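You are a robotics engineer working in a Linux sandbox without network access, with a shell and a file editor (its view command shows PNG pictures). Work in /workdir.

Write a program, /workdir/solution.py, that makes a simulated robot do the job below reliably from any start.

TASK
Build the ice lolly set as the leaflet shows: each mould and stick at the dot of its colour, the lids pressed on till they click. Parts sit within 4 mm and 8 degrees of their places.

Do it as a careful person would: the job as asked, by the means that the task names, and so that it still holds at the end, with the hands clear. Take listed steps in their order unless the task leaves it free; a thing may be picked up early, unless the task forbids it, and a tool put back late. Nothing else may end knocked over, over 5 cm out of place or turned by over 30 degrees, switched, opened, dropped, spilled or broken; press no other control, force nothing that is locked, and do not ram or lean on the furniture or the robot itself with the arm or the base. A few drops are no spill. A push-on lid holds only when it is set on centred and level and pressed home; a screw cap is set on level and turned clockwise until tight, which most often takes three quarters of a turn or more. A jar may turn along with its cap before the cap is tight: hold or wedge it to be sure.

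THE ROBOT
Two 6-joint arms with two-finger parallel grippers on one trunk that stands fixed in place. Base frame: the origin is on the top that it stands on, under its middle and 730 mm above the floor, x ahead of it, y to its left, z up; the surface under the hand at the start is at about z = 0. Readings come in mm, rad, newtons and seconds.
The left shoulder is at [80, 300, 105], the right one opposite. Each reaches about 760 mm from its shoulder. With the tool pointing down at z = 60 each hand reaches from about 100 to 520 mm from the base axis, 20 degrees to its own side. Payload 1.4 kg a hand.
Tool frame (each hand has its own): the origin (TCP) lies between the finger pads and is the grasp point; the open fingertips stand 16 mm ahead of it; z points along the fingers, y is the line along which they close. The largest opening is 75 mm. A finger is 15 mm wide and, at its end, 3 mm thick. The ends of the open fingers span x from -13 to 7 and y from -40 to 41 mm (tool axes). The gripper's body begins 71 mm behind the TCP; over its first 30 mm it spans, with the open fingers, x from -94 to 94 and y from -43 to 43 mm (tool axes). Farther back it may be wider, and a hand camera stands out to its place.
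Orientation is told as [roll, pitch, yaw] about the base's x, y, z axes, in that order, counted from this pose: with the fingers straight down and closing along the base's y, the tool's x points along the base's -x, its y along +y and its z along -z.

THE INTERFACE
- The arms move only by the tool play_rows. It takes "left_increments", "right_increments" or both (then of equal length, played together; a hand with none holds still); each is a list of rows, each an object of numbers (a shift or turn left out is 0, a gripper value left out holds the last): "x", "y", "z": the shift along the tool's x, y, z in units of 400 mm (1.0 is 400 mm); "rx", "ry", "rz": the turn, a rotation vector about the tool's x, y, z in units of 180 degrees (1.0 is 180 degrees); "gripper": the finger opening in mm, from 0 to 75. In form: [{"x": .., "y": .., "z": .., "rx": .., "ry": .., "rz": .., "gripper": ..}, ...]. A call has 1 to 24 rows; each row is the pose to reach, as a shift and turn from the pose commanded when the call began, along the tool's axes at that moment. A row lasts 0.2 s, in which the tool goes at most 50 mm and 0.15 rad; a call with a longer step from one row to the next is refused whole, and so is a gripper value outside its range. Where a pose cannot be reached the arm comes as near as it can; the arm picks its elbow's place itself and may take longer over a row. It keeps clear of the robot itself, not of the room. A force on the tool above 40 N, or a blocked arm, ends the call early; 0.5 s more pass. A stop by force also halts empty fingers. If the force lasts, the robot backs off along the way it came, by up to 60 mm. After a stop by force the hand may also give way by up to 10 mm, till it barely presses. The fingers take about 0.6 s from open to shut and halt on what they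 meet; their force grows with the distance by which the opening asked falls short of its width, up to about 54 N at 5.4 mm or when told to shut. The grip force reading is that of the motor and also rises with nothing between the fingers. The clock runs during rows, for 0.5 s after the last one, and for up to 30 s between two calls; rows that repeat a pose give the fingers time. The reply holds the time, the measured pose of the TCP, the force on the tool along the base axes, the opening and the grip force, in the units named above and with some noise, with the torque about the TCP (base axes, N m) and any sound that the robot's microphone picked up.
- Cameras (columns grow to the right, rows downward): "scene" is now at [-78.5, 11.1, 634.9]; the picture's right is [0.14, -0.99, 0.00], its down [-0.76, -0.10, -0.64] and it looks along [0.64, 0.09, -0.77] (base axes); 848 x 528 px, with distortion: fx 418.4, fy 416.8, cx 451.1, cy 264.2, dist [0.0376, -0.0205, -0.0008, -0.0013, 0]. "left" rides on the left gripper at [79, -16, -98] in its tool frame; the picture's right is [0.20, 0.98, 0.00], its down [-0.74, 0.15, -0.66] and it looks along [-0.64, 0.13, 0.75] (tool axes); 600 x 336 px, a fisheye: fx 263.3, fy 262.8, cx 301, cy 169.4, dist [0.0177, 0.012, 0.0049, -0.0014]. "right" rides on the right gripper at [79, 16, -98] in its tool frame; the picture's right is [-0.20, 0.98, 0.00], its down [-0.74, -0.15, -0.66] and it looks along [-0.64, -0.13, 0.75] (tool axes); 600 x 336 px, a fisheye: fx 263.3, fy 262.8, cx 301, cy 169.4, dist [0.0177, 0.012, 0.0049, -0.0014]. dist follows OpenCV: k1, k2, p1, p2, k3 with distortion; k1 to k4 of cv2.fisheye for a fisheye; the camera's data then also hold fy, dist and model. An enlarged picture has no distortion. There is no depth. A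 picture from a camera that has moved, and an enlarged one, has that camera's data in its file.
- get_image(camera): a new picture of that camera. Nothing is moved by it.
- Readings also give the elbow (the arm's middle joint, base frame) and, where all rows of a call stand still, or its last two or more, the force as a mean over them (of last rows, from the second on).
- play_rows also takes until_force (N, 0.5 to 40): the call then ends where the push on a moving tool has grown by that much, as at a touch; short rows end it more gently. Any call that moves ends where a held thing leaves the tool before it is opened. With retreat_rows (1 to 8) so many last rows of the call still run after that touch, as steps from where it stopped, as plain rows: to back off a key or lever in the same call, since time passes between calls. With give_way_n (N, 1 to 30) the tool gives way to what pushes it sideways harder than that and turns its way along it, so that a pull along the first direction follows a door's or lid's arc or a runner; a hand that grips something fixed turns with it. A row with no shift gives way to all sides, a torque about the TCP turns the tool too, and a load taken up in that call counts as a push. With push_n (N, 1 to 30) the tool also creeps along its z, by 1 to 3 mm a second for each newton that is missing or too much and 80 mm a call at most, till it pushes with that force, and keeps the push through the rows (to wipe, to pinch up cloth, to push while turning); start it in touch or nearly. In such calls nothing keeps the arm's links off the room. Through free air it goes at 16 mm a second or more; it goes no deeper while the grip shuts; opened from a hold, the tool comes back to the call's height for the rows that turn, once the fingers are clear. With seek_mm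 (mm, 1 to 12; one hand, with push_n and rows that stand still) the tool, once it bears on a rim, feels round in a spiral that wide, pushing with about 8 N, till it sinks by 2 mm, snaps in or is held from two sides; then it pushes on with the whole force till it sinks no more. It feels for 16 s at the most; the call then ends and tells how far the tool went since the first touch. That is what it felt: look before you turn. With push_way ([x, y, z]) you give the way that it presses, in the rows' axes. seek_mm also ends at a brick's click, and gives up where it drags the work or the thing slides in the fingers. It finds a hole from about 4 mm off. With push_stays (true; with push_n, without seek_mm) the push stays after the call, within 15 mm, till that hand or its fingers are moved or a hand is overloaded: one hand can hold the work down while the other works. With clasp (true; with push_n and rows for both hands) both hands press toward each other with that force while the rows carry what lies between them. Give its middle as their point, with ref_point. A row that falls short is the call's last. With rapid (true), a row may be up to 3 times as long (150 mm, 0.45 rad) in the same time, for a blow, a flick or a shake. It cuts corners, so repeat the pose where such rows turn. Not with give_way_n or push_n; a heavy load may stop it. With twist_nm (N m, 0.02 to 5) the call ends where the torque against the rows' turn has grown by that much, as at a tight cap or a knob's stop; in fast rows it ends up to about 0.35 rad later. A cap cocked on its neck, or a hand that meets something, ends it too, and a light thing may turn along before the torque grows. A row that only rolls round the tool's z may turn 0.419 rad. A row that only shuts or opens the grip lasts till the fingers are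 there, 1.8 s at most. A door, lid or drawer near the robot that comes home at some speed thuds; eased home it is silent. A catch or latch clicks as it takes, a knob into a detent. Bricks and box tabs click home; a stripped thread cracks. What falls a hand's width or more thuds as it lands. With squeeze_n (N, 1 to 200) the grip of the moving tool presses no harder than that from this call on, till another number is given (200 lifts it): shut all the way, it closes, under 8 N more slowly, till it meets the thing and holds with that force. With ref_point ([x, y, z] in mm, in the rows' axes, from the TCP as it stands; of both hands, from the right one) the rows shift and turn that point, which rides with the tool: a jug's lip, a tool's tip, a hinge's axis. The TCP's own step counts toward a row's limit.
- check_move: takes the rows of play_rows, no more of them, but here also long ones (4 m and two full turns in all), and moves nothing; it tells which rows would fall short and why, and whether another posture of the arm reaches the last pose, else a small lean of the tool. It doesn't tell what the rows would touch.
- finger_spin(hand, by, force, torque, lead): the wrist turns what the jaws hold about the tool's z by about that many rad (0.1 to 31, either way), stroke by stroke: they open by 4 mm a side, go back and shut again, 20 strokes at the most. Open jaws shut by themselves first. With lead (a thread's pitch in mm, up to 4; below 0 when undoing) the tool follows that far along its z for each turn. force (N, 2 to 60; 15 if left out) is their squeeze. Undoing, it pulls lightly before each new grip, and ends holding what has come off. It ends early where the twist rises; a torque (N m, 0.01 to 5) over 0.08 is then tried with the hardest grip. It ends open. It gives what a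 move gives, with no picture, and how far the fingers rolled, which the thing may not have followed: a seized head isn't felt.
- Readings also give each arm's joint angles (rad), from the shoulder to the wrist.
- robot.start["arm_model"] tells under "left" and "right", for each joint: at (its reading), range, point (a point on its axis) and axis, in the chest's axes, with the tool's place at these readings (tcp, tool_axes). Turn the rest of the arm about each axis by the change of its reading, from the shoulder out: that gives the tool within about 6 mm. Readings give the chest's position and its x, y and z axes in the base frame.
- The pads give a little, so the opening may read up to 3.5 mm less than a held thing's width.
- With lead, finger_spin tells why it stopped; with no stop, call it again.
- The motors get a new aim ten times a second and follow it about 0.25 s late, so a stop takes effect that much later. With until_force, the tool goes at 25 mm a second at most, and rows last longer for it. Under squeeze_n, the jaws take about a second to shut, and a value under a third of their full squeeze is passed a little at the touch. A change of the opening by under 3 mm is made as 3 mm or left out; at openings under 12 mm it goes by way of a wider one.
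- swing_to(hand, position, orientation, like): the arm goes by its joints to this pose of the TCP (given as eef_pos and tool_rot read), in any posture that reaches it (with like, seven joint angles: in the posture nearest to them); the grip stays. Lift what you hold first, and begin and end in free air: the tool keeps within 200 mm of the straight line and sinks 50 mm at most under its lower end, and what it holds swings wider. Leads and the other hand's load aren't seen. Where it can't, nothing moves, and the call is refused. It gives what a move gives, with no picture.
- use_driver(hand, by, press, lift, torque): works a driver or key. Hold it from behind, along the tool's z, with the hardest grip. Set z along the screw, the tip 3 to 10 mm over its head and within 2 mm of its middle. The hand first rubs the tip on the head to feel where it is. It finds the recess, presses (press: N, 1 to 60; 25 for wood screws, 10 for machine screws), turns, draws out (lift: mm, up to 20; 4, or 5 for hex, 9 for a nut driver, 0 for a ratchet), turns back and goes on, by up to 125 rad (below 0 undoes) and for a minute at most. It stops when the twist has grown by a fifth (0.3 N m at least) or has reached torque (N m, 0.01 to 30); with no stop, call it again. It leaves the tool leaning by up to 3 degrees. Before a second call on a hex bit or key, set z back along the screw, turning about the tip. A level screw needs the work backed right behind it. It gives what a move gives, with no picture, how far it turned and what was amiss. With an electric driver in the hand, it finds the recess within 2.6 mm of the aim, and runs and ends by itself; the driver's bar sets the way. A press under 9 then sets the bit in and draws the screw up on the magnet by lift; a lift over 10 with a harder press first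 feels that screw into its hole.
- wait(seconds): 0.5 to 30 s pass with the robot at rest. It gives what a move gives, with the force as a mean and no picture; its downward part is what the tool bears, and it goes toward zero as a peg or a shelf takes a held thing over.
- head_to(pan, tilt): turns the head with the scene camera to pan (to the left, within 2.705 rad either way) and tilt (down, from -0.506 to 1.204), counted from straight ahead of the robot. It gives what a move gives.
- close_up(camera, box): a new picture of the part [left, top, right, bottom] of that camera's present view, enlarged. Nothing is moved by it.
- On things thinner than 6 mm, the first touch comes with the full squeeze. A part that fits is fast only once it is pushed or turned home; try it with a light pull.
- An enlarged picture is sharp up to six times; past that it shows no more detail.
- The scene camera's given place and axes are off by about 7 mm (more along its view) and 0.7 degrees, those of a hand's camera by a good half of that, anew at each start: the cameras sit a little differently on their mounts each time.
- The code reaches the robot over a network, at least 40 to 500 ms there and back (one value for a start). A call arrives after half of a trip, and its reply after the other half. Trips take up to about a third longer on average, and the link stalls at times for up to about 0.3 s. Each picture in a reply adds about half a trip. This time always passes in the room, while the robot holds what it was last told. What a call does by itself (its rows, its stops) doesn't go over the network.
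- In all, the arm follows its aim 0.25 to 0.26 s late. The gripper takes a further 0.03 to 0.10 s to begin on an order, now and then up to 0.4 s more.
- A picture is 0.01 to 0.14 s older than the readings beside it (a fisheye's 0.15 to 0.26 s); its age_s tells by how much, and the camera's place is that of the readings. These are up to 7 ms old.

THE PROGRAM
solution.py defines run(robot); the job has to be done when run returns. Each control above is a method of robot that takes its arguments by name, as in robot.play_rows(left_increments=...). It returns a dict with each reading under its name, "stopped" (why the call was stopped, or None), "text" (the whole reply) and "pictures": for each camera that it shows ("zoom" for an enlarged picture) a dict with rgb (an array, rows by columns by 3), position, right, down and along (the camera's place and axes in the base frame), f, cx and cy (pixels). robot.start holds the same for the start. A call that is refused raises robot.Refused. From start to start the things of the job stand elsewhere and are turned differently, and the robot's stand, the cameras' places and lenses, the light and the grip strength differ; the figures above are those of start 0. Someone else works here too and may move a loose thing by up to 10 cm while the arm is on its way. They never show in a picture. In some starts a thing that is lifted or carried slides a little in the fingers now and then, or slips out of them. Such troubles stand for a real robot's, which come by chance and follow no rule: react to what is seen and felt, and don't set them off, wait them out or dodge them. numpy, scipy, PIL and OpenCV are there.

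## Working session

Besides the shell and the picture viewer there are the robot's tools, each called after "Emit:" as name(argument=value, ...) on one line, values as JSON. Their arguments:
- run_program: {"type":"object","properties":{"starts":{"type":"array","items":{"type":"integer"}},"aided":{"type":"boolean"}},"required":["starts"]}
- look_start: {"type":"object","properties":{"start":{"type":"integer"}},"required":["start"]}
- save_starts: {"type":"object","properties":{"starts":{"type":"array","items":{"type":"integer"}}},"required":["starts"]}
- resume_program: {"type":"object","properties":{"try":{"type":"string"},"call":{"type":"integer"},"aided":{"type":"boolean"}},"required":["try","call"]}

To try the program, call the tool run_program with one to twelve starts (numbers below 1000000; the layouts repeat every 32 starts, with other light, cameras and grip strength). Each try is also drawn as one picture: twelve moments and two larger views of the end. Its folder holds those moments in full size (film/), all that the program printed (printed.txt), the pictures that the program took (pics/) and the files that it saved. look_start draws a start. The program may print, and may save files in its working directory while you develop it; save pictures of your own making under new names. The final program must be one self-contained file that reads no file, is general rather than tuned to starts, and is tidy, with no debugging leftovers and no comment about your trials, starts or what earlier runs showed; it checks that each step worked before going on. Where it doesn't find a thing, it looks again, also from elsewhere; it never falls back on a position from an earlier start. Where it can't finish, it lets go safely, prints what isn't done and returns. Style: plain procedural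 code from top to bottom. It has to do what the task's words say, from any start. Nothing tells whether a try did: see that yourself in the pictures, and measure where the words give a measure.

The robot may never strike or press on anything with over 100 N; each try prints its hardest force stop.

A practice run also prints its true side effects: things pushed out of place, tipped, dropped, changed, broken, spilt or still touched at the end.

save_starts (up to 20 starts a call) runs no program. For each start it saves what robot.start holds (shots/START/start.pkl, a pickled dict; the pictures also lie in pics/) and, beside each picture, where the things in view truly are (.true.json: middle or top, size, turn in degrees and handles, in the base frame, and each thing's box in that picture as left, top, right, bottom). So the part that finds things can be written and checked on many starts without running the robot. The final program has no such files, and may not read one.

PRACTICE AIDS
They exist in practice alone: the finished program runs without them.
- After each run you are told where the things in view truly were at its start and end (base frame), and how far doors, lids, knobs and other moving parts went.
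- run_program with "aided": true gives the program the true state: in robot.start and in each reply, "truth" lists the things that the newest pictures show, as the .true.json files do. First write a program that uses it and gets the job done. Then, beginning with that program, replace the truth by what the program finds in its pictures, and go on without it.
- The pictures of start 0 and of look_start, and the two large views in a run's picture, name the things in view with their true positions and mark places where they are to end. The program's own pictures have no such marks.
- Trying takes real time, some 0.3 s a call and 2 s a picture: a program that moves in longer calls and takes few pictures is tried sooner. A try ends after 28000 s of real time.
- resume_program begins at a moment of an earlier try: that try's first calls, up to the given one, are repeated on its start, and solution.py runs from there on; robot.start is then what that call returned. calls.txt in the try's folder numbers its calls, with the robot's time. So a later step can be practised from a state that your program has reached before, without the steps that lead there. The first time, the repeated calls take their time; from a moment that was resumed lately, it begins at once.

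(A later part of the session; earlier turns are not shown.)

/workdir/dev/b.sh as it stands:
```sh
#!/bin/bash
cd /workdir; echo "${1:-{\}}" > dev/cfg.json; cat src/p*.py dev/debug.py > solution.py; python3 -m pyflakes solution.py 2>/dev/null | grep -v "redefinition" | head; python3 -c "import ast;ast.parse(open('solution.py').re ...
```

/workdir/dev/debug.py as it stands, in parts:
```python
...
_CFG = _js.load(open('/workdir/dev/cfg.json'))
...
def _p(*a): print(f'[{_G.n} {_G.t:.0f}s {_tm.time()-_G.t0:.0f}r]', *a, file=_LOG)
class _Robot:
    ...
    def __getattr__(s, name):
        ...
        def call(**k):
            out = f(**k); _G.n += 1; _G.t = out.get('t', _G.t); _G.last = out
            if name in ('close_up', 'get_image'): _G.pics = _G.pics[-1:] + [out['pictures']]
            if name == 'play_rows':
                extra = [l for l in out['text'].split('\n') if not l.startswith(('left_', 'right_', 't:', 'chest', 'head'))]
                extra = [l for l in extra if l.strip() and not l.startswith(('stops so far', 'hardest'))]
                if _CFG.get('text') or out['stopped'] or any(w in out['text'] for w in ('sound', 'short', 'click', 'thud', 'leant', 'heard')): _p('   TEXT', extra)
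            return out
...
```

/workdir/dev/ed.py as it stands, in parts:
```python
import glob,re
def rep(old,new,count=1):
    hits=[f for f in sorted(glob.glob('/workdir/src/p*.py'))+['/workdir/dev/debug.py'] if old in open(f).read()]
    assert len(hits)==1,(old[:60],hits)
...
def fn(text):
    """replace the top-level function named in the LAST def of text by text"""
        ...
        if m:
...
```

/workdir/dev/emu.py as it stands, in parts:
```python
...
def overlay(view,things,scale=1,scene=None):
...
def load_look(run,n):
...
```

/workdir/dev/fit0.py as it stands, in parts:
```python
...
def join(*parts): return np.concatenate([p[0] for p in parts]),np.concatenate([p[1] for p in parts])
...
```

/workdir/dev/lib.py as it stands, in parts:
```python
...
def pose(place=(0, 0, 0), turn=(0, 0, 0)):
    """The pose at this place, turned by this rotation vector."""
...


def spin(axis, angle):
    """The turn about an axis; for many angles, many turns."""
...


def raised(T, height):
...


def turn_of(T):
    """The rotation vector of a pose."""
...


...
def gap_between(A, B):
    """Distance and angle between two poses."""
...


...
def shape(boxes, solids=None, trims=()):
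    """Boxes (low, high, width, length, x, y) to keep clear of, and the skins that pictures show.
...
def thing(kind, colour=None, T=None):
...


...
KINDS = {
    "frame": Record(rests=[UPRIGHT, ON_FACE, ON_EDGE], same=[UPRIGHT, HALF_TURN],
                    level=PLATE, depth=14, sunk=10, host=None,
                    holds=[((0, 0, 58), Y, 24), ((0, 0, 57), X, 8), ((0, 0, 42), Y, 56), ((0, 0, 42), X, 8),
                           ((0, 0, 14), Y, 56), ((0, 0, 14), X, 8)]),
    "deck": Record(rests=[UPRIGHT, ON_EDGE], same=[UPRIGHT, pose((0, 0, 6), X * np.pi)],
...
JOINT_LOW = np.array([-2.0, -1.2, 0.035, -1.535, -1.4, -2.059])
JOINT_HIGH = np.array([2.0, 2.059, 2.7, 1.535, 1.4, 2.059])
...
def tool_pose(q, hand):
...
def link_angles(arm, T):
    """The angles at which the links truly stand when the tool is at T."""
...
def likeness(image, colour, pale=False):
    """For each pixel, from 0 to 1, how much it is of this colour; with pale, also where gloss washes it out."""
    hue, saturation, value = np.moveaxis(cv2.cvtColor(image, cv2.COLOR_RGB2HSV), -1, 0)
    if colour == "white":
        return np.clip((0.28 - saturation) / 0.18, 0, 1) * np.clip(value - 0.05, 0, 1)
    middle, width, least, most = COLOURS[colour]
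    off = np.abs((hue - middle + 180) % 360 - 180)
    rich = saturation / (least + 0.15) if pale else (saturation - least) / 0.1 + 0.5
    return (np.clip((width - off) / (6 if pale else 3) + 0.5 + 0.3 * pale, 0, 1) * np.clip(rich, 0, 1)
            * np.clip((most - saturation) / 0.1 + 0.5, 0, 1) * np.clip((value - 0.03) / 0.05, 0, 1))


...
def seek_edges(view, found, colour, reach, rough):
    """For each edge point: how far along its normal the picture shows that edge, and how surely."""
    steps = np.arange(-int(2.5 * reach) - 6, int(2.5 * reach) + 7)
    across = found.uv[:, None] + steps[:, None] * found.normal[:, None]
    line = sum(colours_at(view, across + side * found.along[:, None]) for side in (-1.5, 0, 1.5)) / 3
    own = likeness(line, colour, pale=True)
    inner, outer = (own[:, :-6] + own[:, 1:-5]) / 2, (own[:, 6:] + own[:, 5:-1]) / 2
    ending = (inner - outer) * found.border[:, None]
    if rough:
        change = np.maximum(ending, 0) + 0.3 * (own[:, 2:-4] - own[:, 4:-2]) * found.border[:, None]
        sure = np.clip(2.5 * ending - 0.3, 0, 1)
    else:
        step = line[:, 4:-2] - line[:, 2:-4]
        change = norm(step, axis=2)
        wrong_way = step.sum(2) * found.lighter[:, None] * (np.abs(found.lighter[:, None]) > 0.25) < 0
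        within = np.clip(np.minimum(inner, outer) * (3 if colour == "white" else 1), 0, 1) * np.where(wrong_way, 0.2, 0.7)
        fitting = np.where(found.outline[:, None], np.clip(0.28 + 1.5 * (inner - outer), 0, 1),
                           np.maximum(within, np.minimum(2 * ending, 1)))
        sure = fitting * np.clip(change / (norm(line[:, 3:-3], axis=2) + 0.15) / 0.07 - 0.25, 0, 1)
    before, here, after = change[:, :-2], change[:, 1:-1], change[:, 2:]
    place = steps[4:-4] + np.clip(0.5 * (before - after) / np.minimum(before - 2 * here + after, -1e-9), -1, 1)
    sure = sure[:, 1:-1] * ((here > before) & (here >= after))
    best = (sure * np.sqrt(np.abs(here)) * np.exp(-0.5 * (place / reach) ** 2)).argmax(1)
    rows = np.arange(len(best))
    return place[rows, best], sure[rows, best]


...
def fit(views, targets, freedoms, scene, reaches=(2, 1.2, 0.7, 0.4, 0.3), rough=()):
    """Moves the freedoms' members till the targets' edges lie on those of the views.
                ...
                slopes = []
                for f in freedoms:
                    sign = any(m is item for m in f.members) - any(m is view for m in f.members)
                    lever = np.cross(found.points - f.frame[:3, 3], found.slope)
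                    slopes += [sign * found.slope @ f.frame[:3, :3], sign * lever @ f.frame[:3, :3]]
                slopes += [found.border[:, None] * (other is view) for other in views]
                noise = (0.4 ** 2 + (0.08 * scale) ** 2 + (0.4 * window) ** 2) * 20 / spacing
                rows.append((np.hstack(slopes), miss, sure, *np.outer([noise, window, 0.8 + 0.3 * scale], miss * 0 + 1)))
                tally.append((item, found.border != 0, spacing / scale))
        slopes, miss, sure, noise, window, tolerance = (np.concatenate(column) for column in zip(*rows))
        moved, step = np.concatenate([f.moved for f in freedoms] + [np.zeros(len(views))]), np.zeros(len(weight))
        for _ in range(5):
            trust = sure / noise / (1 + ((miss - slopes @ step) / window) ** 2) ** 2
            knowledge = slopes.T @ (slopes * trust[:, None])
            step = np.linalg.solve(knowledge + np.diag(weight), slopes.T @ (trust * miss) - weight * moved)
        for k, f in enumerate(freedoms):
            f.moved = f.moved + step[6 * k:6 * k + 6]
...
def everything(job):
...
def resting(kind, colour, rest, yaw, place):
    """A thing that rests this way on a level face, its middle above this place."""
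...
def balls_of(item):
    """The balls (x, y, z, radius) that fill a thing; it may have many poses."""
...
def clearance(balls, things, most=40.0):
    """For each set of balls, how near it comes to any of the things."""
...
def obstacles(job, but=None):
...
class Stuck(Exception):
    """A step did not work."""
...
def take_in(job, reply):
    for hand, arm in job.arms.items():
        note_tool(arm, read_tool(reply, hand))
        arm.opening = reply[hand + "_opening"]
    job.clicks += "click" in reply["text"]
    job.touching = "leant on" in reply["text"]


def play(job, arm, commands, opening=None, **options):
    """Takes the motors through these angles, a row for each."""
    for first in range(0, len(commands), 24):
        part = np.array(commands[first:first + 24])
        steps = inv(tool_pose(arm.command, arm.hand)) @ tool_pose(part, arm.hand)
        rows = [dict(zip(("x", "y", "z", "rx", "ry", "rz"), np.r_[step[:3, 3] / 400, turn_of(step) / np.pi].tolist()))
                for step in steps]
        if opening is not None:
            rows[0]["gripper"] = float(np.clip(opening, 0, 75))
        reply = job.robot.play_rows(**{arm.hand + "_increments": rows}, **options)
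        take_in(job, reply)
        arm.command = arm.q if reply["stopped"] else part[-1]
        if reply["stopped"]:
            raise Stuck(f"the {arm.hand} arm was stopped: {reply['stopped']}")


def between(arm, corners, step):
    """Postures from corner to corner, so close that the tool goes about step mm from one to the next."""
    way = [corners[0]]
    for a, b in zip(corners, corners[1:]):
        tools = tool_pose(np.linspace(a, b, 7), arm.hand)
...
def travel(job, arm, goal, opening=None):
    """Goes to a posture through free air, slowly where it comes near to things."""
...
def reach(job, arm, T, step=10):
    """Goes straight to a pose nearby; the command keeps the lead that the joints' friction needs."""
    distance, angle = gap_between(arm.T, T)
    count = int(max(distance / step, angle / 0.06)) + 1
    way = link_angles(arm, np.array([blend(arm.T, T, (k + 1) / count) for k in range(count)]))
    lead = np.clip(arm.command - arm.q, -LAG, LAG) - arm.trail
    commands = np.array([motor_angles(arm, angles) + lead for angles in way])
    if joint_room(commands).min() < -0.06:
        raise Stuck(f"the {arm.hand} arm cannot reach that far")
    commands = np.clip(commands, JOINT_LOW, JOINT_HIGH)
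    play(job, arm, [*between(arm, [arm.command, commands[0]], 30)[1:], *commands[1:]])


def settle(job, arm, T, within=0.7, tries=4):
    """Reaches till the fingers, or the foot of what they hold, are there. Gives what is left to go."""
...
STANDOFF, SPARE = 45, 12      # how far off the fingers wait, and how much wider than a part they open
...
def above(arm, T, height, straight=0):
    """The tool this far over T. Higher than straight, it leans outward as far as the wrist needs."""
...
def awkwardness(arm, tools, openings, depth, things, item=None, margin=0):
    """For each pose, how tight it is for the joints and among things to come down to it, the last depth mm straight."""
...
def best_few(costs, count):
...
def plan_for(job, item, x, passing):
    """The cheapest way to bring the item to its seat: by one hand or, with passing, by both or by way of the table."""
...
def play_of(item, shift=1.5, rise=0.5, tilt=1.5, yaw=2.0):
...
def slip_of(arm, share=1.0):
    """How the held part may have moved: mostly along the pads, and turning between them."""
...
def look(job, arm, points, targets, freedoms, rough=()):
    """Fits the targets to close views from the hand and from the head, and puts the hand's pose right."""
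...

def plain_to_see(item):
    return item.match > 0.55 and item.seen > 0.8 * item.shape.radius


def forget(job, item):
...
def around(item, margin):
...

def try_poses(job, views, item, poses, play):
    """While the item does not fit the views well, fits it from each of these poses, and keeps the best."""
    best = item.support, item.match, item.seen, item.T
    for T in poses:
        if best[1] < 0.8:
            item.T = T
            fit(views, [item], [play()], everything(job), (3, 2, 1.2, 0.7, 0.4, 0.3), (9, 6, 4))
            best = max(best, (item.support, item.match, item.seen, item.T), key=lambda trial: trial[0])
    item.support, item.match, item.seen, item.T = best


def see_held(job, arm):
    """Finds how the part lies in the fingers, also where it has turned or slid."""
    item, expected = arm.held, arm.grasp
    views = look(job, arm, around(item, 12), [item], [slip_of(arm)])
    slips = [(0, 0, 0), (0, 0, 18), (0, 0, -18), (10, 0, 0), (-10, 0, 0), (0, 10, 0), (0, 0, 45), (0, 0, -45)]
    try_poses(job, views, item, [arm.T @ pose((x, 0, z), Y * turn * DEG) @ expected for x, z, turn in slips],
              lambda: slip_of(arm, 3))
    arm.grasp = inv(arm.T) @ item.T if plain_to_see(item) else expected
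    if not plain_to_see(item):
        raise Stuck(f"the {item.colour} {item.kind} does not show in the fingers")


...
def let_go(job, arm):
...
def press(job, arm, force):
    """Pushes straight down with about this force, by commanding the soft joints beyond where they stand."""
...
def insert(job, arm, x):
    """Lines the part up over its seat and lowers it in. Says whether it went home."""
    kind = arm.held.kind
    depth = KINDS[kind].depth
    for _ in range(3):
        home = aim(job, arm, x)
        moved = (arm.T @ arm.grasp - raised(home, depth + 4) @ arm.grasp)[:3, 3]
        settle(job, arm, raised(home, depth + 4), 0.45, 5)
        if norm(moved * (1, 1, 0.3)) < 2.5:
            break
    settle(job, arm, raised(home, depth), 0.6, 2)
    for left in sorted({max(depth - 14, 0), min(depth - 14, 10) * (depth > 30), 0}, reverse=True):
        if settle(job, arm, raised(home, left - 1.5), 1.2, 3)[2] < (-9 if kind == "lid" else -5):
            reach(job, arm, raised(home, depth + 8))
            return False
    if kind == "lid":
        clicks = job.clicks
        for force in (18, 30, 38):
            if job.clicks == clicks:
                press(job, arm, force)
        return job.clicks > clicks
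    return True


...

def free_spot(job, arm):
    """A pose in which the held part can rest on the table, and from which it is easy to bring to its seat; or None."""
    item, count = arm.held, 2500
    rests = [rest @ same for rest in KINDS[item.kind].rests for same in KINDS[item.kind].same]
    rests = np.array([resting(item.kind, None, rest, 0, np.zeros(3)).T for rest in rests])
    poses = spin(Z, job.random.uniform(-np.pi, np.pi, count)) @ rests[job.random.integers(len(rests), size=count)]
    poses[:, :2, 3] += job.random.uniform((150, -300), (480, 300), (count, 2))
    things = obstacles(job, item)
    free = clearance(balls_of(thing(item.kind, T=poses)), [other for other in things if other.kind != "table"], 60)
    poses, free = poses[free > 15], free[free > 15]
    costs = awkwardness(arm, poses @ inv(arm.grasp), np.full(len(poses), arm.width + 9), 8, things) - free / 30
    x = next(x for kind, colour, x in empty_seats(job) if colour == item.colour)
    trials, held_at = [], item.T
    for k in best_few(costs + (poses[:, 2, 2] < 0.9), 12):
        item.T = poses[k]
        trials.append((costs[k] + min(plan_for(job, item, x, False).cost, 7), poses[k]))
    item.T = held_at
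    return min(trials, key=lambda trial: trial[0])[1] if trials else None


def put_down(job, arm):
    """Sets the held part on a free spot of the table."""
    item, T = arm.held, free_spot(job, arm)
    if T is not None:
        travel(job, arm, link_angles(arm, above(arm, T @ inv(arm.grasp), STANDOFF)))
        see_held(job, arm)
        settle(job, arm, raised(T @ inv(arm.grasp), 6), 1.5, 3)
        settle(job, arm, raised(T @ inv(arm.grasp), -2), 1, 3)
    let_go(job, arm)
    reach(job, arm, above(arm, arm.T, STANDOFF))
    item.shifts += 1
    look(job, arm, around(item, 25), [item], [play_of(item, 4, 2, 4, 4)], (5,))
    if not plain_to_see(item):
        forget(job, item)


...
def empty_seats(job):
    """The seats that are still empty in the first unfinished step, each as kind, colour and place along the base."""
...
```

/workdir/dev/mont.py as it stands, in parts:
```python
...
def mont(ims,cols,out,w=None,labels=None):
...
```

View /workdir/tmp/a.png

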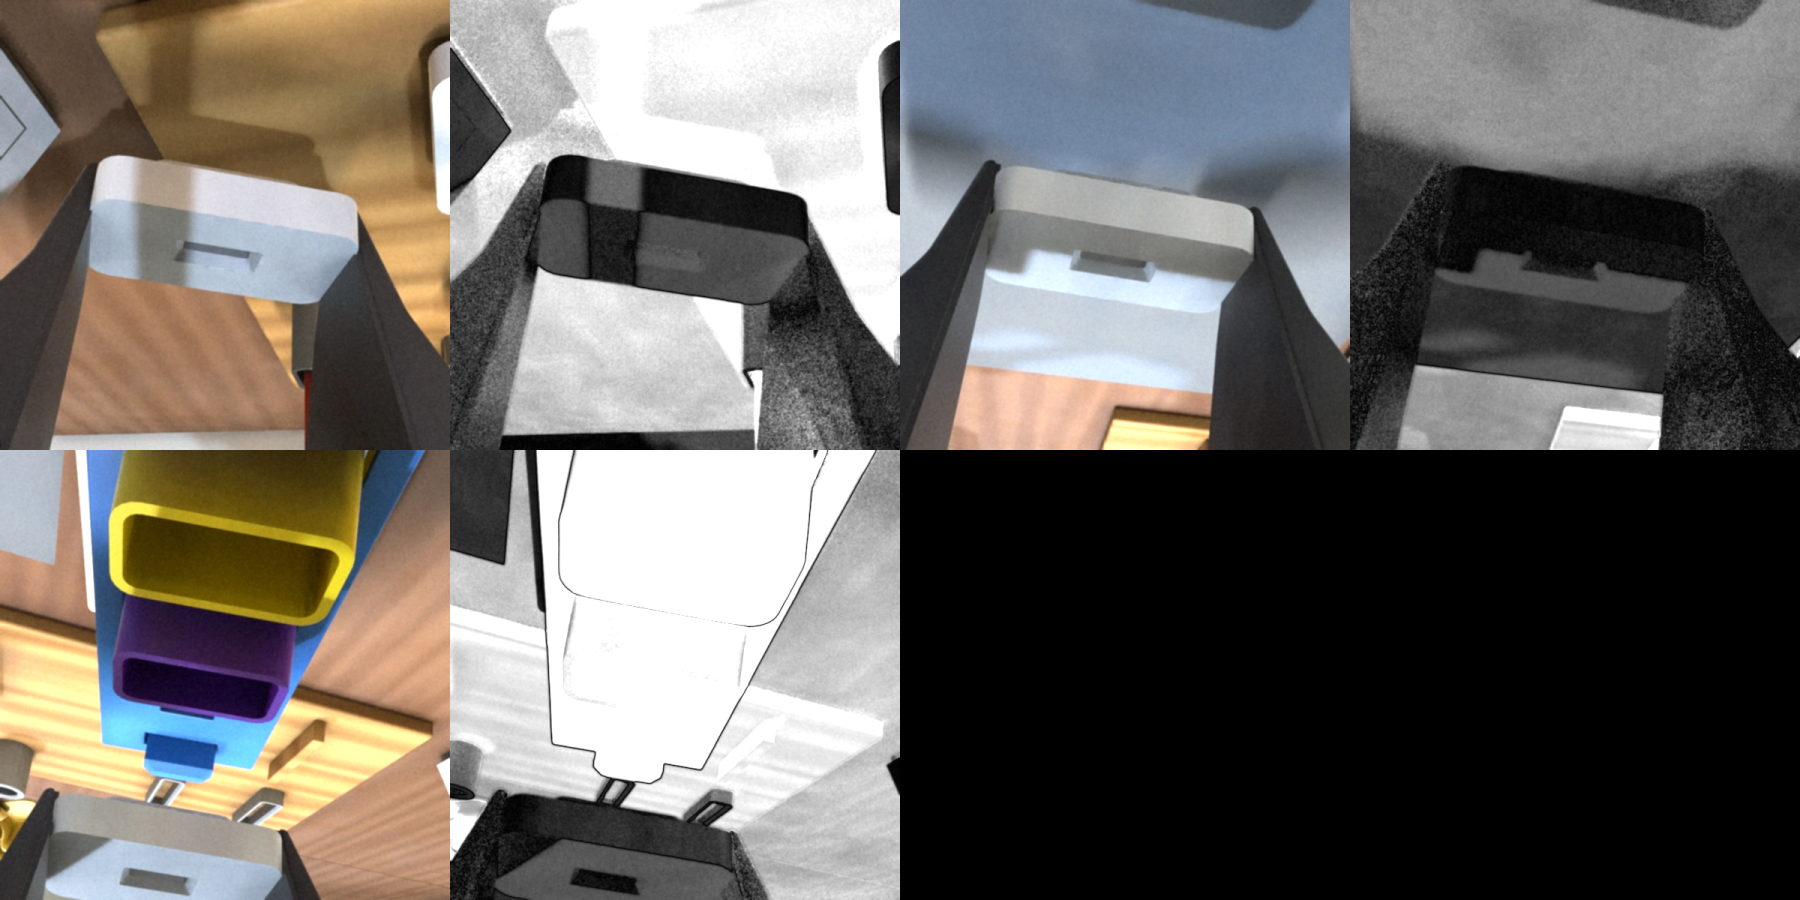

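```bash
cd /workdir/dev; cat > /tmp/e.py <<'EOF'
from ed import *
rep('''    if colour == "white":
        return np.clip((0.28''','''    if colour == "white" and pale:
        return np.clip((0.38 - saturation) / 0.15, 0, 1) * np.clip(value / 0.15 - 1, 0, 1)
    if colour == "white":
        return np.clip((0.28''')
rep('''    own = likeness(line, colour, pale=True)
''','''    white = colour == "white"
    own = likeness(line, colour, pale=not (white and rough))
''')
rep('''        within = np.clip(np.minimum(inner, outer) * (3 if colour == "white" else 1), 0, 1) * np.where(wrong_way, 0.2, 0.7)
        fitting = np.where(found.outline[:, None], np.clip(0.28 + 1.5 * (inner - outer), 0, 1),
                           np.maximum(within, np.minimum(2 * ending, 1)))
''','''        within = np.minimum(inner, outer) * np.where(wrong_way, 0.3 if white else 0.2, 0.7)
        bounding = inner * (1 - 0.45 * outer) if white else np.clip(0.28 + 1.5 * (inner - outer), 0, 1)
        fitting = np.where(found.outline[:, None], bounding, within)
''')
rep("tally.append((item, found.border != 0, spacing / scale))","tally.append((item, found.outline | (found.border != 0), spacing / scale))")
EOF
python3 - <<'EOF'
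import sys; sys.path.insert(0,'/workdir/dev'); exec(open('/tmp/e.py').read())
EOF
cat > t14.py <<'EOF'
from emu import *
ims=[]; good=None
for n in (470,479,483,492,497,506,511,515):
    job,arm,points,targets,freedoms,a=load_look('022',n)
    lid=targets[0]
    if n in(483,511,515): arm.grasp=good; lid.T=arm.T@good
    views=S.look(job,arm,points,targets,freedoms,*a)
    print(n,[f'{t.kind} {t.match:.2f}/{t.seen:.0f} s{t.support:.0f}' for t in targets],np.r_[freedoms[0].moved[:3],np.degrees(freedoms[0].moved[3:])])
    if n in(479,506): good=arm.grasp
    ims.append(np.hstack([cv2.resize(o,(o.shape[1]*450//o.shape[0],450)) for o in [overlay(v,targets,1,S.everything(job)) for v in views]]))
    if arm.held is not None:
        g=arm.grasp; out=[]
        for x,z,turn in [(0, 0, 0), (0, 0, 18), (0, 0, -18), (10, 0, 0), (-10, 0, 0), (0, 10, 0), (0, 0, 45), (0, 0, -45)]:
            lid.T=arm.T@S.pose((x,0,z),S.Y*turn*S.DEG)@g
            S.fit(views,[lid],[S.slip_of(arm,3)],S.everything(job),(3, 2, 1.2, 0.7, 0.4, 0.3), (9, 6, 4))
            d=S.gap_between(lid.T,arm.T@g); out.append(f'{d[0]:.0f}mm {np.degrees(d[1]):.0f}d m{lid.match:.2f} s{lid.support:.0f}')
        print('     ',' | '.join(out))
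mont.mont(ims,2,'/workdir/tmp/a.png',950)
EOF
python3 t14.py
```

```text
470 ['lid 0.99/424 s540'] [-0.3 -0.2  0.1  0.2 -0.  -0. ]
479 ['lid 0.81/251 s274'] [ 0.2 -0.4  0.5  0.3 -0.2  0. ]
      12mm 25d m0.42 s-13 | 12mm 25d m0.42 s-12 | 12mm 25d m0.42 s-16 | 12mm 25d m0.42 s-17 | 12mm 25d m0.42 s-12 | 12mm 25d m0.42 s-12 | 0mm 0d m0.81 s285 | 12mm 25d m0.42 s-15
483 ['lid 0.91/109 s204'] [ 0.2 -0.  -0.3 -0.1  0.2 -0.1]
      19mm 19d m0.24 s-15 | 19mm 19d m0.26 s-2 | 19mm 19d m0.30 s8 | 18mm 19d m0.25 s-9 | 19mm 18d m0.25 s-10 | 19mm 19d m0.24 s-16 | 8mm 31d m0.50 s-1 | 11mm 24d m0.55 s34
492 ['lid 0.96/282 s303'] [ 1.1  5.2  2.3  0.1  0.2 -0.4]
497 ['lid 1.00/295 s353'] [ 0.   0.1  0.1 -0.2 -0.1 -0. ]
506 ['lid 0.87/174 s215'] [-1.6 -0.4  0.1 -0.3 -0.1 -0. ]
      6mm 22d m0.22 s-49 | 5mm 19d m0.47 s44 | 30mm 60d m0.53 s43 | 13mm 17d m0.33 s-9 | 20mm 13d m0.65 s64 | 13mm 17d m0.39 s8 | 0mm 0d m0.87 s214 | 30mm 62d m0.52 s37
511 ['lid 0.90/156 s204', 'base 0.41/315 s210', 'mould 0.93/171 s347', 'deck 1.00/643 s946'] [-0.3  0.1  0.4 -0.  -0.2  0.1]
      13mm 17d m0.39 s-54 | 13mm 17d m0.39 s-54 | 11mm 49d m0.58 s36 | 13mm 17d m0.39 s-53 | 13mm 17d m0.39 s-53 | 13mm 17d m0.39 s-54 | 13mm 17d m0.40 s-51 | 10mm 49d m0.57 s38
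515 ['lid 0.90/194 s237', 'base 0.36/356 s169', 'mould 0.97/142 s306', 'deck 1.00/627 s912'] [-0.2  0.   0.3 -0.  -0.2  0. ]
      4mm 20d m0.57 s47 | 4mm 20d m0.56 s42 | 4mm 20d m0.57 s45 | 4mm 20d m0.57 s46 | 0mm 0d m0.91 s238 | 4mm 20d m0.56 s44 | 7mm 42d m0.49 s-7 | 15mm 77d m0.55 s32
```

```bash
cd /workdir/dev; cat > /tmp/e.py <<'EOF'
from ed import *
fn('''
def plain_to_see(item):
    return item.match > 0.55 and item.support > 0.45 * item.seen and item.seen > 0.8 * item.shape.radius
''')
fn('''
def try_poses(job, views, item, poses, play):
    """While the item does not fit the views well, fits it from each of these poses, and keeps the best."""
    best = item.support, item.match, item.seen, item.T
    for rough in ((), (9, 6, 4)):
        for T in poses:
            if best[1] < 0.78:
                item.T = T
                fit(views, [item], [play()], everything(job), (3, 2, 2, 1.2, 0.7, 0.4, 0.3), rough)
                best = max(best, (item.support, item.match, item.seen, item.T), key=lambda trial: trial[0])
    item.support, item.match, item.seen, item.T = best
''')
rep("slips = [(0, 0, 0), (0, 0, 18), (0, 0, -18), (10, 0, 0), (-10, 0, 0), (0, 10, 0), (0, 0, 45), (0, 0, -45)]",
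    "slips = [(0, 0, turn) for turn in (0, 18, -18, 45, -45)] + [(8, 0, 0), (-8, 0, 0), (0, 8, 0), (0, -8, 0)]")
fn('''
def free_spot(job, arm):
    """A pose in which the held part can be let go on the table, and from which it is easy to bring to its seat."""
    item, count = arm.held, 2500
    rests = [rest @ same for rest in KINDS[item.kind].rests for same in KINDS[item.kind].same]
    rests = np.array([resting(item.kind, None, rest, 0, np.zeros(3)).T for rest in rests])
    poses = spin(Z, job.random.uniform(-np.pi, np.pi, count)) @ rests[job.random.integers(len(rests), size=count)]
    poses[:, :2, 3] += job.random.uniform((150, -300), (480, 300), (count, 2))
    things = obstacles(job, item)
    free = clearance(balls_of(thing(item.kind, T=poses)), [other for other in things if other.kind != "table"], 60)
    poses, free = poses[free > 15], free[free > 15]
    x = next(x for kind, colour, x in empty_seats(job) if colour == item.colour)
    for drop in (0, 5, 12, 25):
        tools = raised(poses @ inv(arm.grasp), drop)
        costs = awkwardness(arm, tools, np.full(len(poses), arm.width + 9), 8, things) - free / 30
        trials, held_at = [], item.T
        for k in best_few(costs + (poses[:, 2, 2] < 0.9), 12):
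            item.T = poses[k]
            trials.append((costs[k] + min(plan_for(job, item, x, False).cost, 7), raised(poses[k], drop)))
        item.T = held_at
        if trials:
            return min(trials, key=lambda trial: trial[0])[1]
    raise Stuck(f"there is no room to put the {item.colour} {item.kind} down")
''')
fn('''
def put_down(job, arm):
    """Sets the held part on a free spot of the table."""
    item, T = arm.held, free_spot(job, arm)
    travel(job, arm, link_angles(arm, above(arm, T @ inv(arm.grasp), STANDOFF)))
    settle(job, arm, raised(T @ inv(arm.grasp), 6), 1.5, 3)
    settle(job, arm, raised(T @ inv(arm.grasp), -2), 1, 3)
    let_go(job, arm)
    reach(job, arm, above(arm, arm.T, STANDOFF))
    item.shifts += 1
    look(job, arm, around(item, 25), [item], [play_of(item, 4, 2, 4, 4)])
    if not plain_to_see(item):
        forget(job, item)
''')
EOF
python3 - <<'EOF'
import sys; sys.path.insert(0,'/workdir/dev'); exec(open('/tmp/e.py').read())
EOF
./b.sh '{"keep":1,"resume":"/workdir/runs/022_start0/job_465.pkl","seats":1,"text":1}'
```

```text
{"keep":1,"resume":"/workdir/runs/022_start0/job_465.pkl","seats":1,"text":1}
```

Emit:
resume_program(try="022_start0", call=465)

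```text
start 0: the program ran to its end; ended at 776 s after 98 calls; force stops 0; side effects: none; picture: runs/023_start0/film.png
truly, at the start (base frame, mm): lolly stand base middle [322.0, 51.0, 13.0], turned -81.0 degrees; end frame middle [370.0, -266.0, 43.0], turned 0.0 degrees; end frame middle [435.0, -266.0, 43.0], turned 0.0 degrees; mould deck middle [340.0, -170.0, 24.0], turned 0.0 degrees; lolly mould middle [379.0, 516.0, 38.0], turned 46.0 degrees; lolly stick middle [393.0, 344.0, 58.0], turned 0.0 degrees; lolly mould middle [540.0, 356.0, 11.0], turned 164.0 degrees; lolly stick middle [287.0, 344.0, 58.0], turned 0.0 degrees; lolly mould middle [295.0, 473.0, 38.0], turned -112.0 degrees; lolly stick middle [449.0, 344.0, 58.0], turned 0.0 degrees; lolly mould middle [394.0, 418.0, 47.0], turned 0.0 degrees; lolly stick middle [341.0, 344.0, 58.0], turned 0.0 degrees; lolly mould middle [208.0, 483.0, 38.0], turned -105.0 degrees; lolly stick middle [233.0, 344.0, 58.0], turned 0.0 degrees; lolly filler middle [392.0, -364.0, 32.0], turned -83.0 degrees; drip lid middle [286.0, 266.0, 17.0], turned 0.0 degrees
truly, at the end (base frame, mm): lolly stand base middle [246.0, -8.0, 22.0], turned -103.0 degrees; end frame middle [204.0, -137.0, 60.0], turned 79.0 degrees; end frame middle [268.0, 124.0, 54.0], turned 76.0 degrees; mould deck middle [214.0, -8.0, 95.0], turned -98.0 degrees; lolly mould middle [261.0, 102.0, 57.0], turned -107.0 degrees; lolly mould middle [254.0, 66.0, 53.0], turned 67.0 degrees; lolly stick middle [286.0, 344.0, 58.0], turned 0.0 degrees; lolly mould middle [247.0, 35.0, 52.0], turned 65.0 degrees; lolly mould middle [232.0, -24.0, 57.0], turned -103.0 degrees; lolly mould middle [212.0, -67.0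, 60.0], turned 82.0 degrees; lolly stick middle [232.0, 344.0, 58.0], turned 0.0 degrees; lolly filler middle [392.0, -364.0, 32.0], turned -83.0 degrees; drip lid middle [286.0, 266.0, 17.0], turned 0.0 degrees; drip lid middle [340.0, 266.0, 17.0], turned 0.0 degrees; drip lid middle [394.0, 266.0, 17.0], turned 0.0 degrees; drip lid middle [204.0, -67.0, 98.0], turned -98.0 degrees
Trying again: the white lid does not go in
D)
    ~~~~~~^^^^^^^^^^^^^^^^^^
  File "solution.py", line 1090, in travel
    play(job, arm, [motor_angles(arm, way[k]) for k in kept], opening)
    ~~~~^^^^^^^^^^^^^^^^^^^^^^^^^^^^^^^^^^^^^^^^^^^^^^^^^^^^^^^^^^^^^^
  File "solution.py", line 1045, in play
    reply = job.robot.play_rows(**{arm.hand + "_increments": rows}, **options)
  File "solution.py", line 1727, in call
    out = f(**k); _G.n += 1; _G.t = out.get('t', _G.t); _G.last = out
    return self._answer()
           ~~~~~~~~~~~~^^
Refused: row 1 steps farther than a row can; nothing moved

seated 8 calls 562 real 165
```

```bash
cd /workdir; grep -v "route" runs/023_start0/log.txt | grep -v "TEXT \[\"left joints allow[^,]*, [-0-9.]*\]\"\]$" | cut -c1-330 | head -70
```

```text
[465 0s 27r] PLAN white lid [453.3 247.   16.5] yaw 62.9 tilt 0.1 m 1.00/139 x 60 left cost 2.7 skew False tilt 20 ['48 [-5.3  0.  19.2] [ 0.3  0.  -0.9]'] 
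[468 633s 31r]     settle (3, 2) x 1 z 65.2 left [-1.7  0.6 -3.9] 0.5deg F [ 0.2 -0.3  0.4]
[470 633s 33r]   look pick hand [ 1.  -3.4 -0.8 -0.  -0.1  0.3] | [-0.3 -0.1  0.1  0.2 -0.  -0. ] | lid 0.99/428
[471 635s 33r]     settle (1.5, 3) x 1 z 52.5 left [ 0.4 -1.2  1. ] 0.4deg F [-1.4 -0.9  0.9]
[472 636s 34r]     settle (2, 1) x 1 z 32.5 left [-0.3 -2.2 -1.6] 0.1deg F [ 0.6 -0.6  1.2]
[475 639s 35r]     settle (0.8, 3) x 3 z 28.5 left [ 0.  -1.3  2.1] 0.1deg F [-0.8  0.7  0.6]
[476 640s 36r]     fingers 0 45 -> 47.1 41.3
[479 642s 40r]   look see_held hand [-0.4 -0.2  0.9 -0.1 -0.  -0. ] | [ 1.1 -0.4 -0.5 -0.  -0.2  0.1] | lid 0.80/250
[483 650s 46r]   stand [ 0.2  0.8  0.  -0.   0.  -0.2] 0.30
[485 650s 48r]   look aim hand [ 0.1 -0.9 -0.6 -0.1 -0.  -0.3] | [ 0.1 -0.  -0.1 -0.2  0.3 -0.1] [ 0.1  0.1 -0.   0.   0.   0. ] [-0.8  0.6  0.   0.5 -0.  -0.5] | lid 0.85/175 base 0.46/310 mould 0.87/186 deck 0.99/648
[487 655s 50r]     settle (1.5, 2) x 2 z 110.0 left [0.8 0.1 1.8] 0.3deg F [0.6 0.2 0.9]
[489 655s 52r]   look aim hand [ 0.9 -0.8  0.7  0.4 -0.1 -0.4] | [ 0.2 -0.1 -0.1  0.   0.1  0. ] [ 0.1 -0.  -0.   0.   0.  -0. ] [-0.1 -0.2 -0.1 -0.4 -0.  -0.3] | lid 0.85/134 base 0.39/363 mould 0.86/101 deck 0.98/599
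[494 660s 55r]     settle (0.45, 5) x 5 z 107.9 left [-0.4  0.9 -1.2] 0.4deg F [ 2.7 -2.4  0.8]
[496 662s 57r]     settle (0.6, 2) x 2 z 103.9 left [ 0.1 -0.4 -2.4] 0.3deg F [ 2.5 -3.1  0.6]
[499 665s 59r]     settle (1.2, 3) x 3 z 96.4 left [-0.6 -0.3 -3.7] 0.9deg F [-4.6  4.4  0.5]
[500 668s 61r]    TEXT ["left joints allow a turn about the tool's z of: [1.396, -2.793]", 'heard: snap']
[501 670s 62r]     press 18 moved [-0.4  0.8 -0.5] clicks 0
[503 676s 67r]     press 30 moved [ 0.1  0.2 -1. ] clicks 0
[505 683s 72r]     press 38 moved [-0.1 -0.7  0.2] clicks 0
[507 683s 74r]   look aim hand [ 0.4  0.9  0.  -0.7  0.2  0.2] | [-0.   0.   0.   0.4  0.1  0.3] [ 0.  -0.2 -0.   0.   0.   0.1] [ 0.7  0.3 -0.  -0.5 -0.1  0.1] | lid 0.89/131 base 0.35/379 mould 0.87/72 deck 0.99/605
[512 688s 79r]     settle (0.45, 5) x 5 z 107.9 left [0.2 0.1 2.1] 0.5deg F [ 2.1 -1.4  0.5]
[514 688s 81r]   look aim hand [ 1.   0.8 -0.5  0.3  0.1 -0.1] | [ 0.1  0.1 -0.2 -0.2 -0.  -0.1] [-0.1  0.3  0.   0.   0.   0.3] [ 0.7  0.3 -0.2 -0.9 -0.5  0.1] | lid 0.85/136 base 0.27/370 mould 0.75/76 deck 0.99/608
[519 694s 85r]     settle (0.45, 5) x 5 z 107.8 left [0.7 0.2 0.6] 0.1deg F [-0.3  0.3 -1.7]
[521 696s 86r]     settle (0.6, 2) x 2 z 103.8 left [-0.2 -0.2 -1.8] 0.2deg F [ 1.1 -0.4  0.6]
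[522 697s 87r]     settle (1.2, 3) x 1 z 96.3 left [-0.2 -0.3 -2.6] 0.2deg F [ 2.2 -1.4  4.6]
[524 702s 91r]     press 18 moved [-0.1 -0.1 -0.2] clicks 0
[526 708s 95r]     press 30 moved [-0.2  0.6 -0.6] clicks 0
[528 715s 101r]     press 38 moved [ 0.1 -0.4 -0.1] clicks 0
[530 715s 103r]   look aim hand [ 0.7 -0.6  0.9 -0.5  0.  -0.1] | [ 0.  -0.  -0.   0.1 -0.1  0. ] [ 0.3  0.8 -0.   0.   0.  -0. ] [-0.1  0.1  0.   0.2 -0.4  0. ] | lid 0.88/120 base 0.49/387 mould 0.83/53 deck 0.98/605
[535 720s 108r]     settle (0.45, 5) x 5 z 107.8 left [ 0.7 -1.3  1.3] 0.7deg F [-0.1  0.7 -0.7]
[537 720s 110r]   look aim hand [ 0.9 -0.3 -0.6  0.1  0.  -0.4] | [-0.1  0.   0.1 -0.1  0.2 -0.1] [-0.5  0.2 -0.   0.  -0.  -0.1] [ 0.2  0.2 -0.  -0.  -0.1  0.2] | lid 0.85/131 base 0.43/362 mould 0.78/77 deck 0.97/612
[540 724s 113r]     settle (0.45, 5) x 3 z 107.8 left [ 0.2  0.2 -0. ] 0.3deg F [ 2.2 -2.6  0.1]
[542 726s 114r]     settle (0.6, 2) x 2 z 103.8 left [0.1 0.1 0.2] 0.2deg F [ 2.1 -1.8  0.5]
[544 728s 116r]     settle (1.2, 3) x 2 z 96.3 left [ 0.4  0.5 -2.2] 0.3deg F [ 1.6 -3.5  5.5]
[546 733s 119r]     press 18 moved [-0.5 -0.4  0.3] clicks 0
[548 739s 124r]     press 30 moved [ 0.2  0.4 -1. ] clicks 0
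[550 746s 129r]     press 38 moved [ 0.1 -0.   0.2] clicks 0
[550 746s 129r] FAILED white lid [336.2  -7.2  88.7] yaw -80.7 tilt 0.4 m 0.85/131 off [-1.4 -0.4  0.2]
[550 746s 129r] STUCK <run_path>.Stuck: the white lid does not go in
[555 762s 150r]     settle (1.5, 3) x 3 z 27.8 left [-45.   13.4 -70.8] 14.9deg F [-0.6 16.9 32.2]
[558 771s 160r]     settle (1, 3) x 3 z 19.8 left [-47.2  21.5 -89.5] 17.5deg F [-1.6  1.8  3.8]
[559 773s 161r]     fingers 57 -> 57.3 0.2
[562 775s 165r]   look put_down hand [-0.8 -0.2 -0.9 -0.1  0.  -0.3] | [0.6 6.6 0.2 4.4 3.5 3.6] | lid 0.31/457
[562 775s 165r] END NoneType: None
```

```bash
cd /workdir/dev; cat > /tmp/e.py <<'EOF'
from ed import *
rep('''    job.clicks += "click" in reply["text"]
''','''    job.clicks += "snap" in reply["text"] or "click" in reply["text"]
''')
fn('''
def play(job, arm, commands, opening=None, **options):
    """Takes the motors through these angles, a row for each."""
    commands = [*between(arm, [arm.command, commands[0]], 36)[1:], *commands[1:]]
    for first in range(0, len(commands), 24):
        part = np.array(commands[first:first + 24])
        steps = inv(tool_pose(arm.command, arm.hand)) @ tool_pose(part, arm.hand)
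        rows = [dict(zip(("x", "y", "z", "rx", "ry", "rz"), np.r_[step[:3, 3] / 400, turn_of(step) / np.pi].tolist()))
                for step in steps]
        if opening is not None:
            rows[0]["gripper"] = float(np.clip(opening, 0, 75))
        try:
            reply = job.robot.play_rows(**{arm.hand + "_increments": rows}, **options)
        except job.robot.Refused as why:
            raise Stuck(f"the {arm.hand} arm refuses: {why}")
        take_in(job, reply)
        arm.command = arm.q if reply["stopped"] else part[-1]
        if reply["stopped"]:
            raise Stuck(f"the {arm.hand} arm was stopped: {reply['stopped']}")
''')
rep('''    commands = np.clip(commands, JOINT_LOW, JOINT_HIGH)
    play(job, arm, [*between(arm, [arm.command, commands[0]], 30)[1:], *commands[1:]])''','''    play(job, arm, np.clip(commands, JOINT_LOW, JOINT_HIGH))''')
rep('''    kind = arm.held.kind
    depth = KINDS[kind].depth
''','''    kind, clicks = arm.held.kind, job.clicks
    depth = KINDS[kind].depth
''')
rep('''        clicks = job.clicks
        for force in (18, 30, 38):
            if job.clicks == clicks:
                press(job, arm, force)
        return job.clicks > clicks
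''','''        for force in (20, 30, 38):
            press(job, arm, force)
            if job.clicks > clicks:
                return True
        return False
''')
rep("if _CFG.get('text') or out['stopped']","if 'heard' in out['text'] and _CFG.get('keys'): _p(list(out))\n                extra = [l for l in extra if 'joints allow' not in l]\n                if (extra and _CFG.get('text')) or out['stopped']")
EOF
python3 - <<'EOF'
import sys; sys.path.insert(0,'/workdir/dev'); exec(open('/tmp/e.py').read())
EOF
./b.sh '{"keep":1,"resume":"/workdir/runs/022_start0/job_465.pkl","text":1,"keys":1}'
```

```text
{"keep":1,"resume":"/workdir/runs/022_start0/job_465.pkl","text":1,"keys":1}
```

Emit:
resume_program(try="022_start0", call=465)

```text
start 0: the program ran to its end; ended at 1262 s after 438 calls; force stops 0; side effects: none; picture: runs/024_start0/film.png
truly, at the start (base frame, mm): lolly stand base middle [322.0, 51.0, 13.0], turned -81.0 degrees; end frame middle [370.0, -266.0, 43.0], turned 0.0 degrees; end frame middle [435.0, -266.0, 43.0], turned 0.0 degrees; mould deck middle [340.0, -170.0, 24.0], turned 0.0 degrees; lolly mould middle [379.0, 516.0, 38.0], turned 46.0 degrees; lolly stick middle [393.0, 344.0, 58.0], turned 0.0 degrees; lolly mould middle [540.0, 356.0, 11.0], turned 164.0 degrees; lolly stick middle [287.0, 344.0, 58.0], turned 0.0 degrees; lolly mould middle [295.0, 473.0, 38.0], turned -112.0 degrees; lolly stick middle [449.0, 344.0, 58.0], turned 0.0 degrees; lolly mould middle [394.0, 418.0, 47.0], turned 0.0 degrees; lolly stick middle [341.0, 344.0, 58.0], turned 0.0 degrees; lolly mould middle [208.0, 483.0, 38.0], turned -105.0 degrees; lolly stick middle [233.0, 344.0, 58.0], turned 0.0 degrees;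 lolly filler middle [392.0, -364.0, 32.0], turned -83.0 degrees; drip lid middle [286.0, 266.0, 17.0], turned 0.0 degrees
truly, at the end (base frame, mm): lolly stand base middle [325.0, 21.0, 13.0], turned -78.0 degrees; end frame middle [353.0, -108.0, 46.0], turned 102.0 degrees; end frame middle [297.0, 150.0, 46.0], turned 102.0 degrees; mould deck middle [325.0, 22.0, 65.0], turned -78.0 degrees; lolly mould middle [304.0, 120.0, 50.0], turned -78.0 degrees; lolly stick middle [327.0, 291.0, 64.0], turned 13.0 degrees; lolly mould middle [312.0, 81.0, 50.0], turned 102.0 degrees; lolly stick middle [221.0, 266.0, 64.0], turned 13.0 degrees; lolly mould middle [320.0, 42.0, 50.0], turned 102.0 degrees; lolly stick middle [379.0, 303.0, 64.0], turned 13.0 degrees; lolly mould middle [328.0, 2.0, 50.0], turned -78.0 degrees; lolly stick middle [275.0, 278.0, 64.0], turned 13.0 degrees; lolly mould middle [336.0, -37.0, 50.0], turned 102.0 degrees; lolly stick middle [84.0, 107.0, 5.0], turned 18.0 degrees; lolly filler middle [392.0, -364.0, 32.0], turned -83.0 degrees; drip lid middle [312.0, 81.0, 89.0], turned -78.0 degrees
Trying again: the seat of the white lid is not as it was
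Trying again: the seat of the white lid is not as it was
Trying again: the fingers missed the white lid
Trying again: the white lid has moved
Trying again: the seat of the white lid is not as it was
Trying again: the seat of the white lid is not as it was
Trying again: the purple stick does not show in the fingers
Trying again: the stand is not to be seen
Trying again: the purple stick is not where it was
Trying again: the yellow stick is not where it was
seated 13 calls 903 real 494
```

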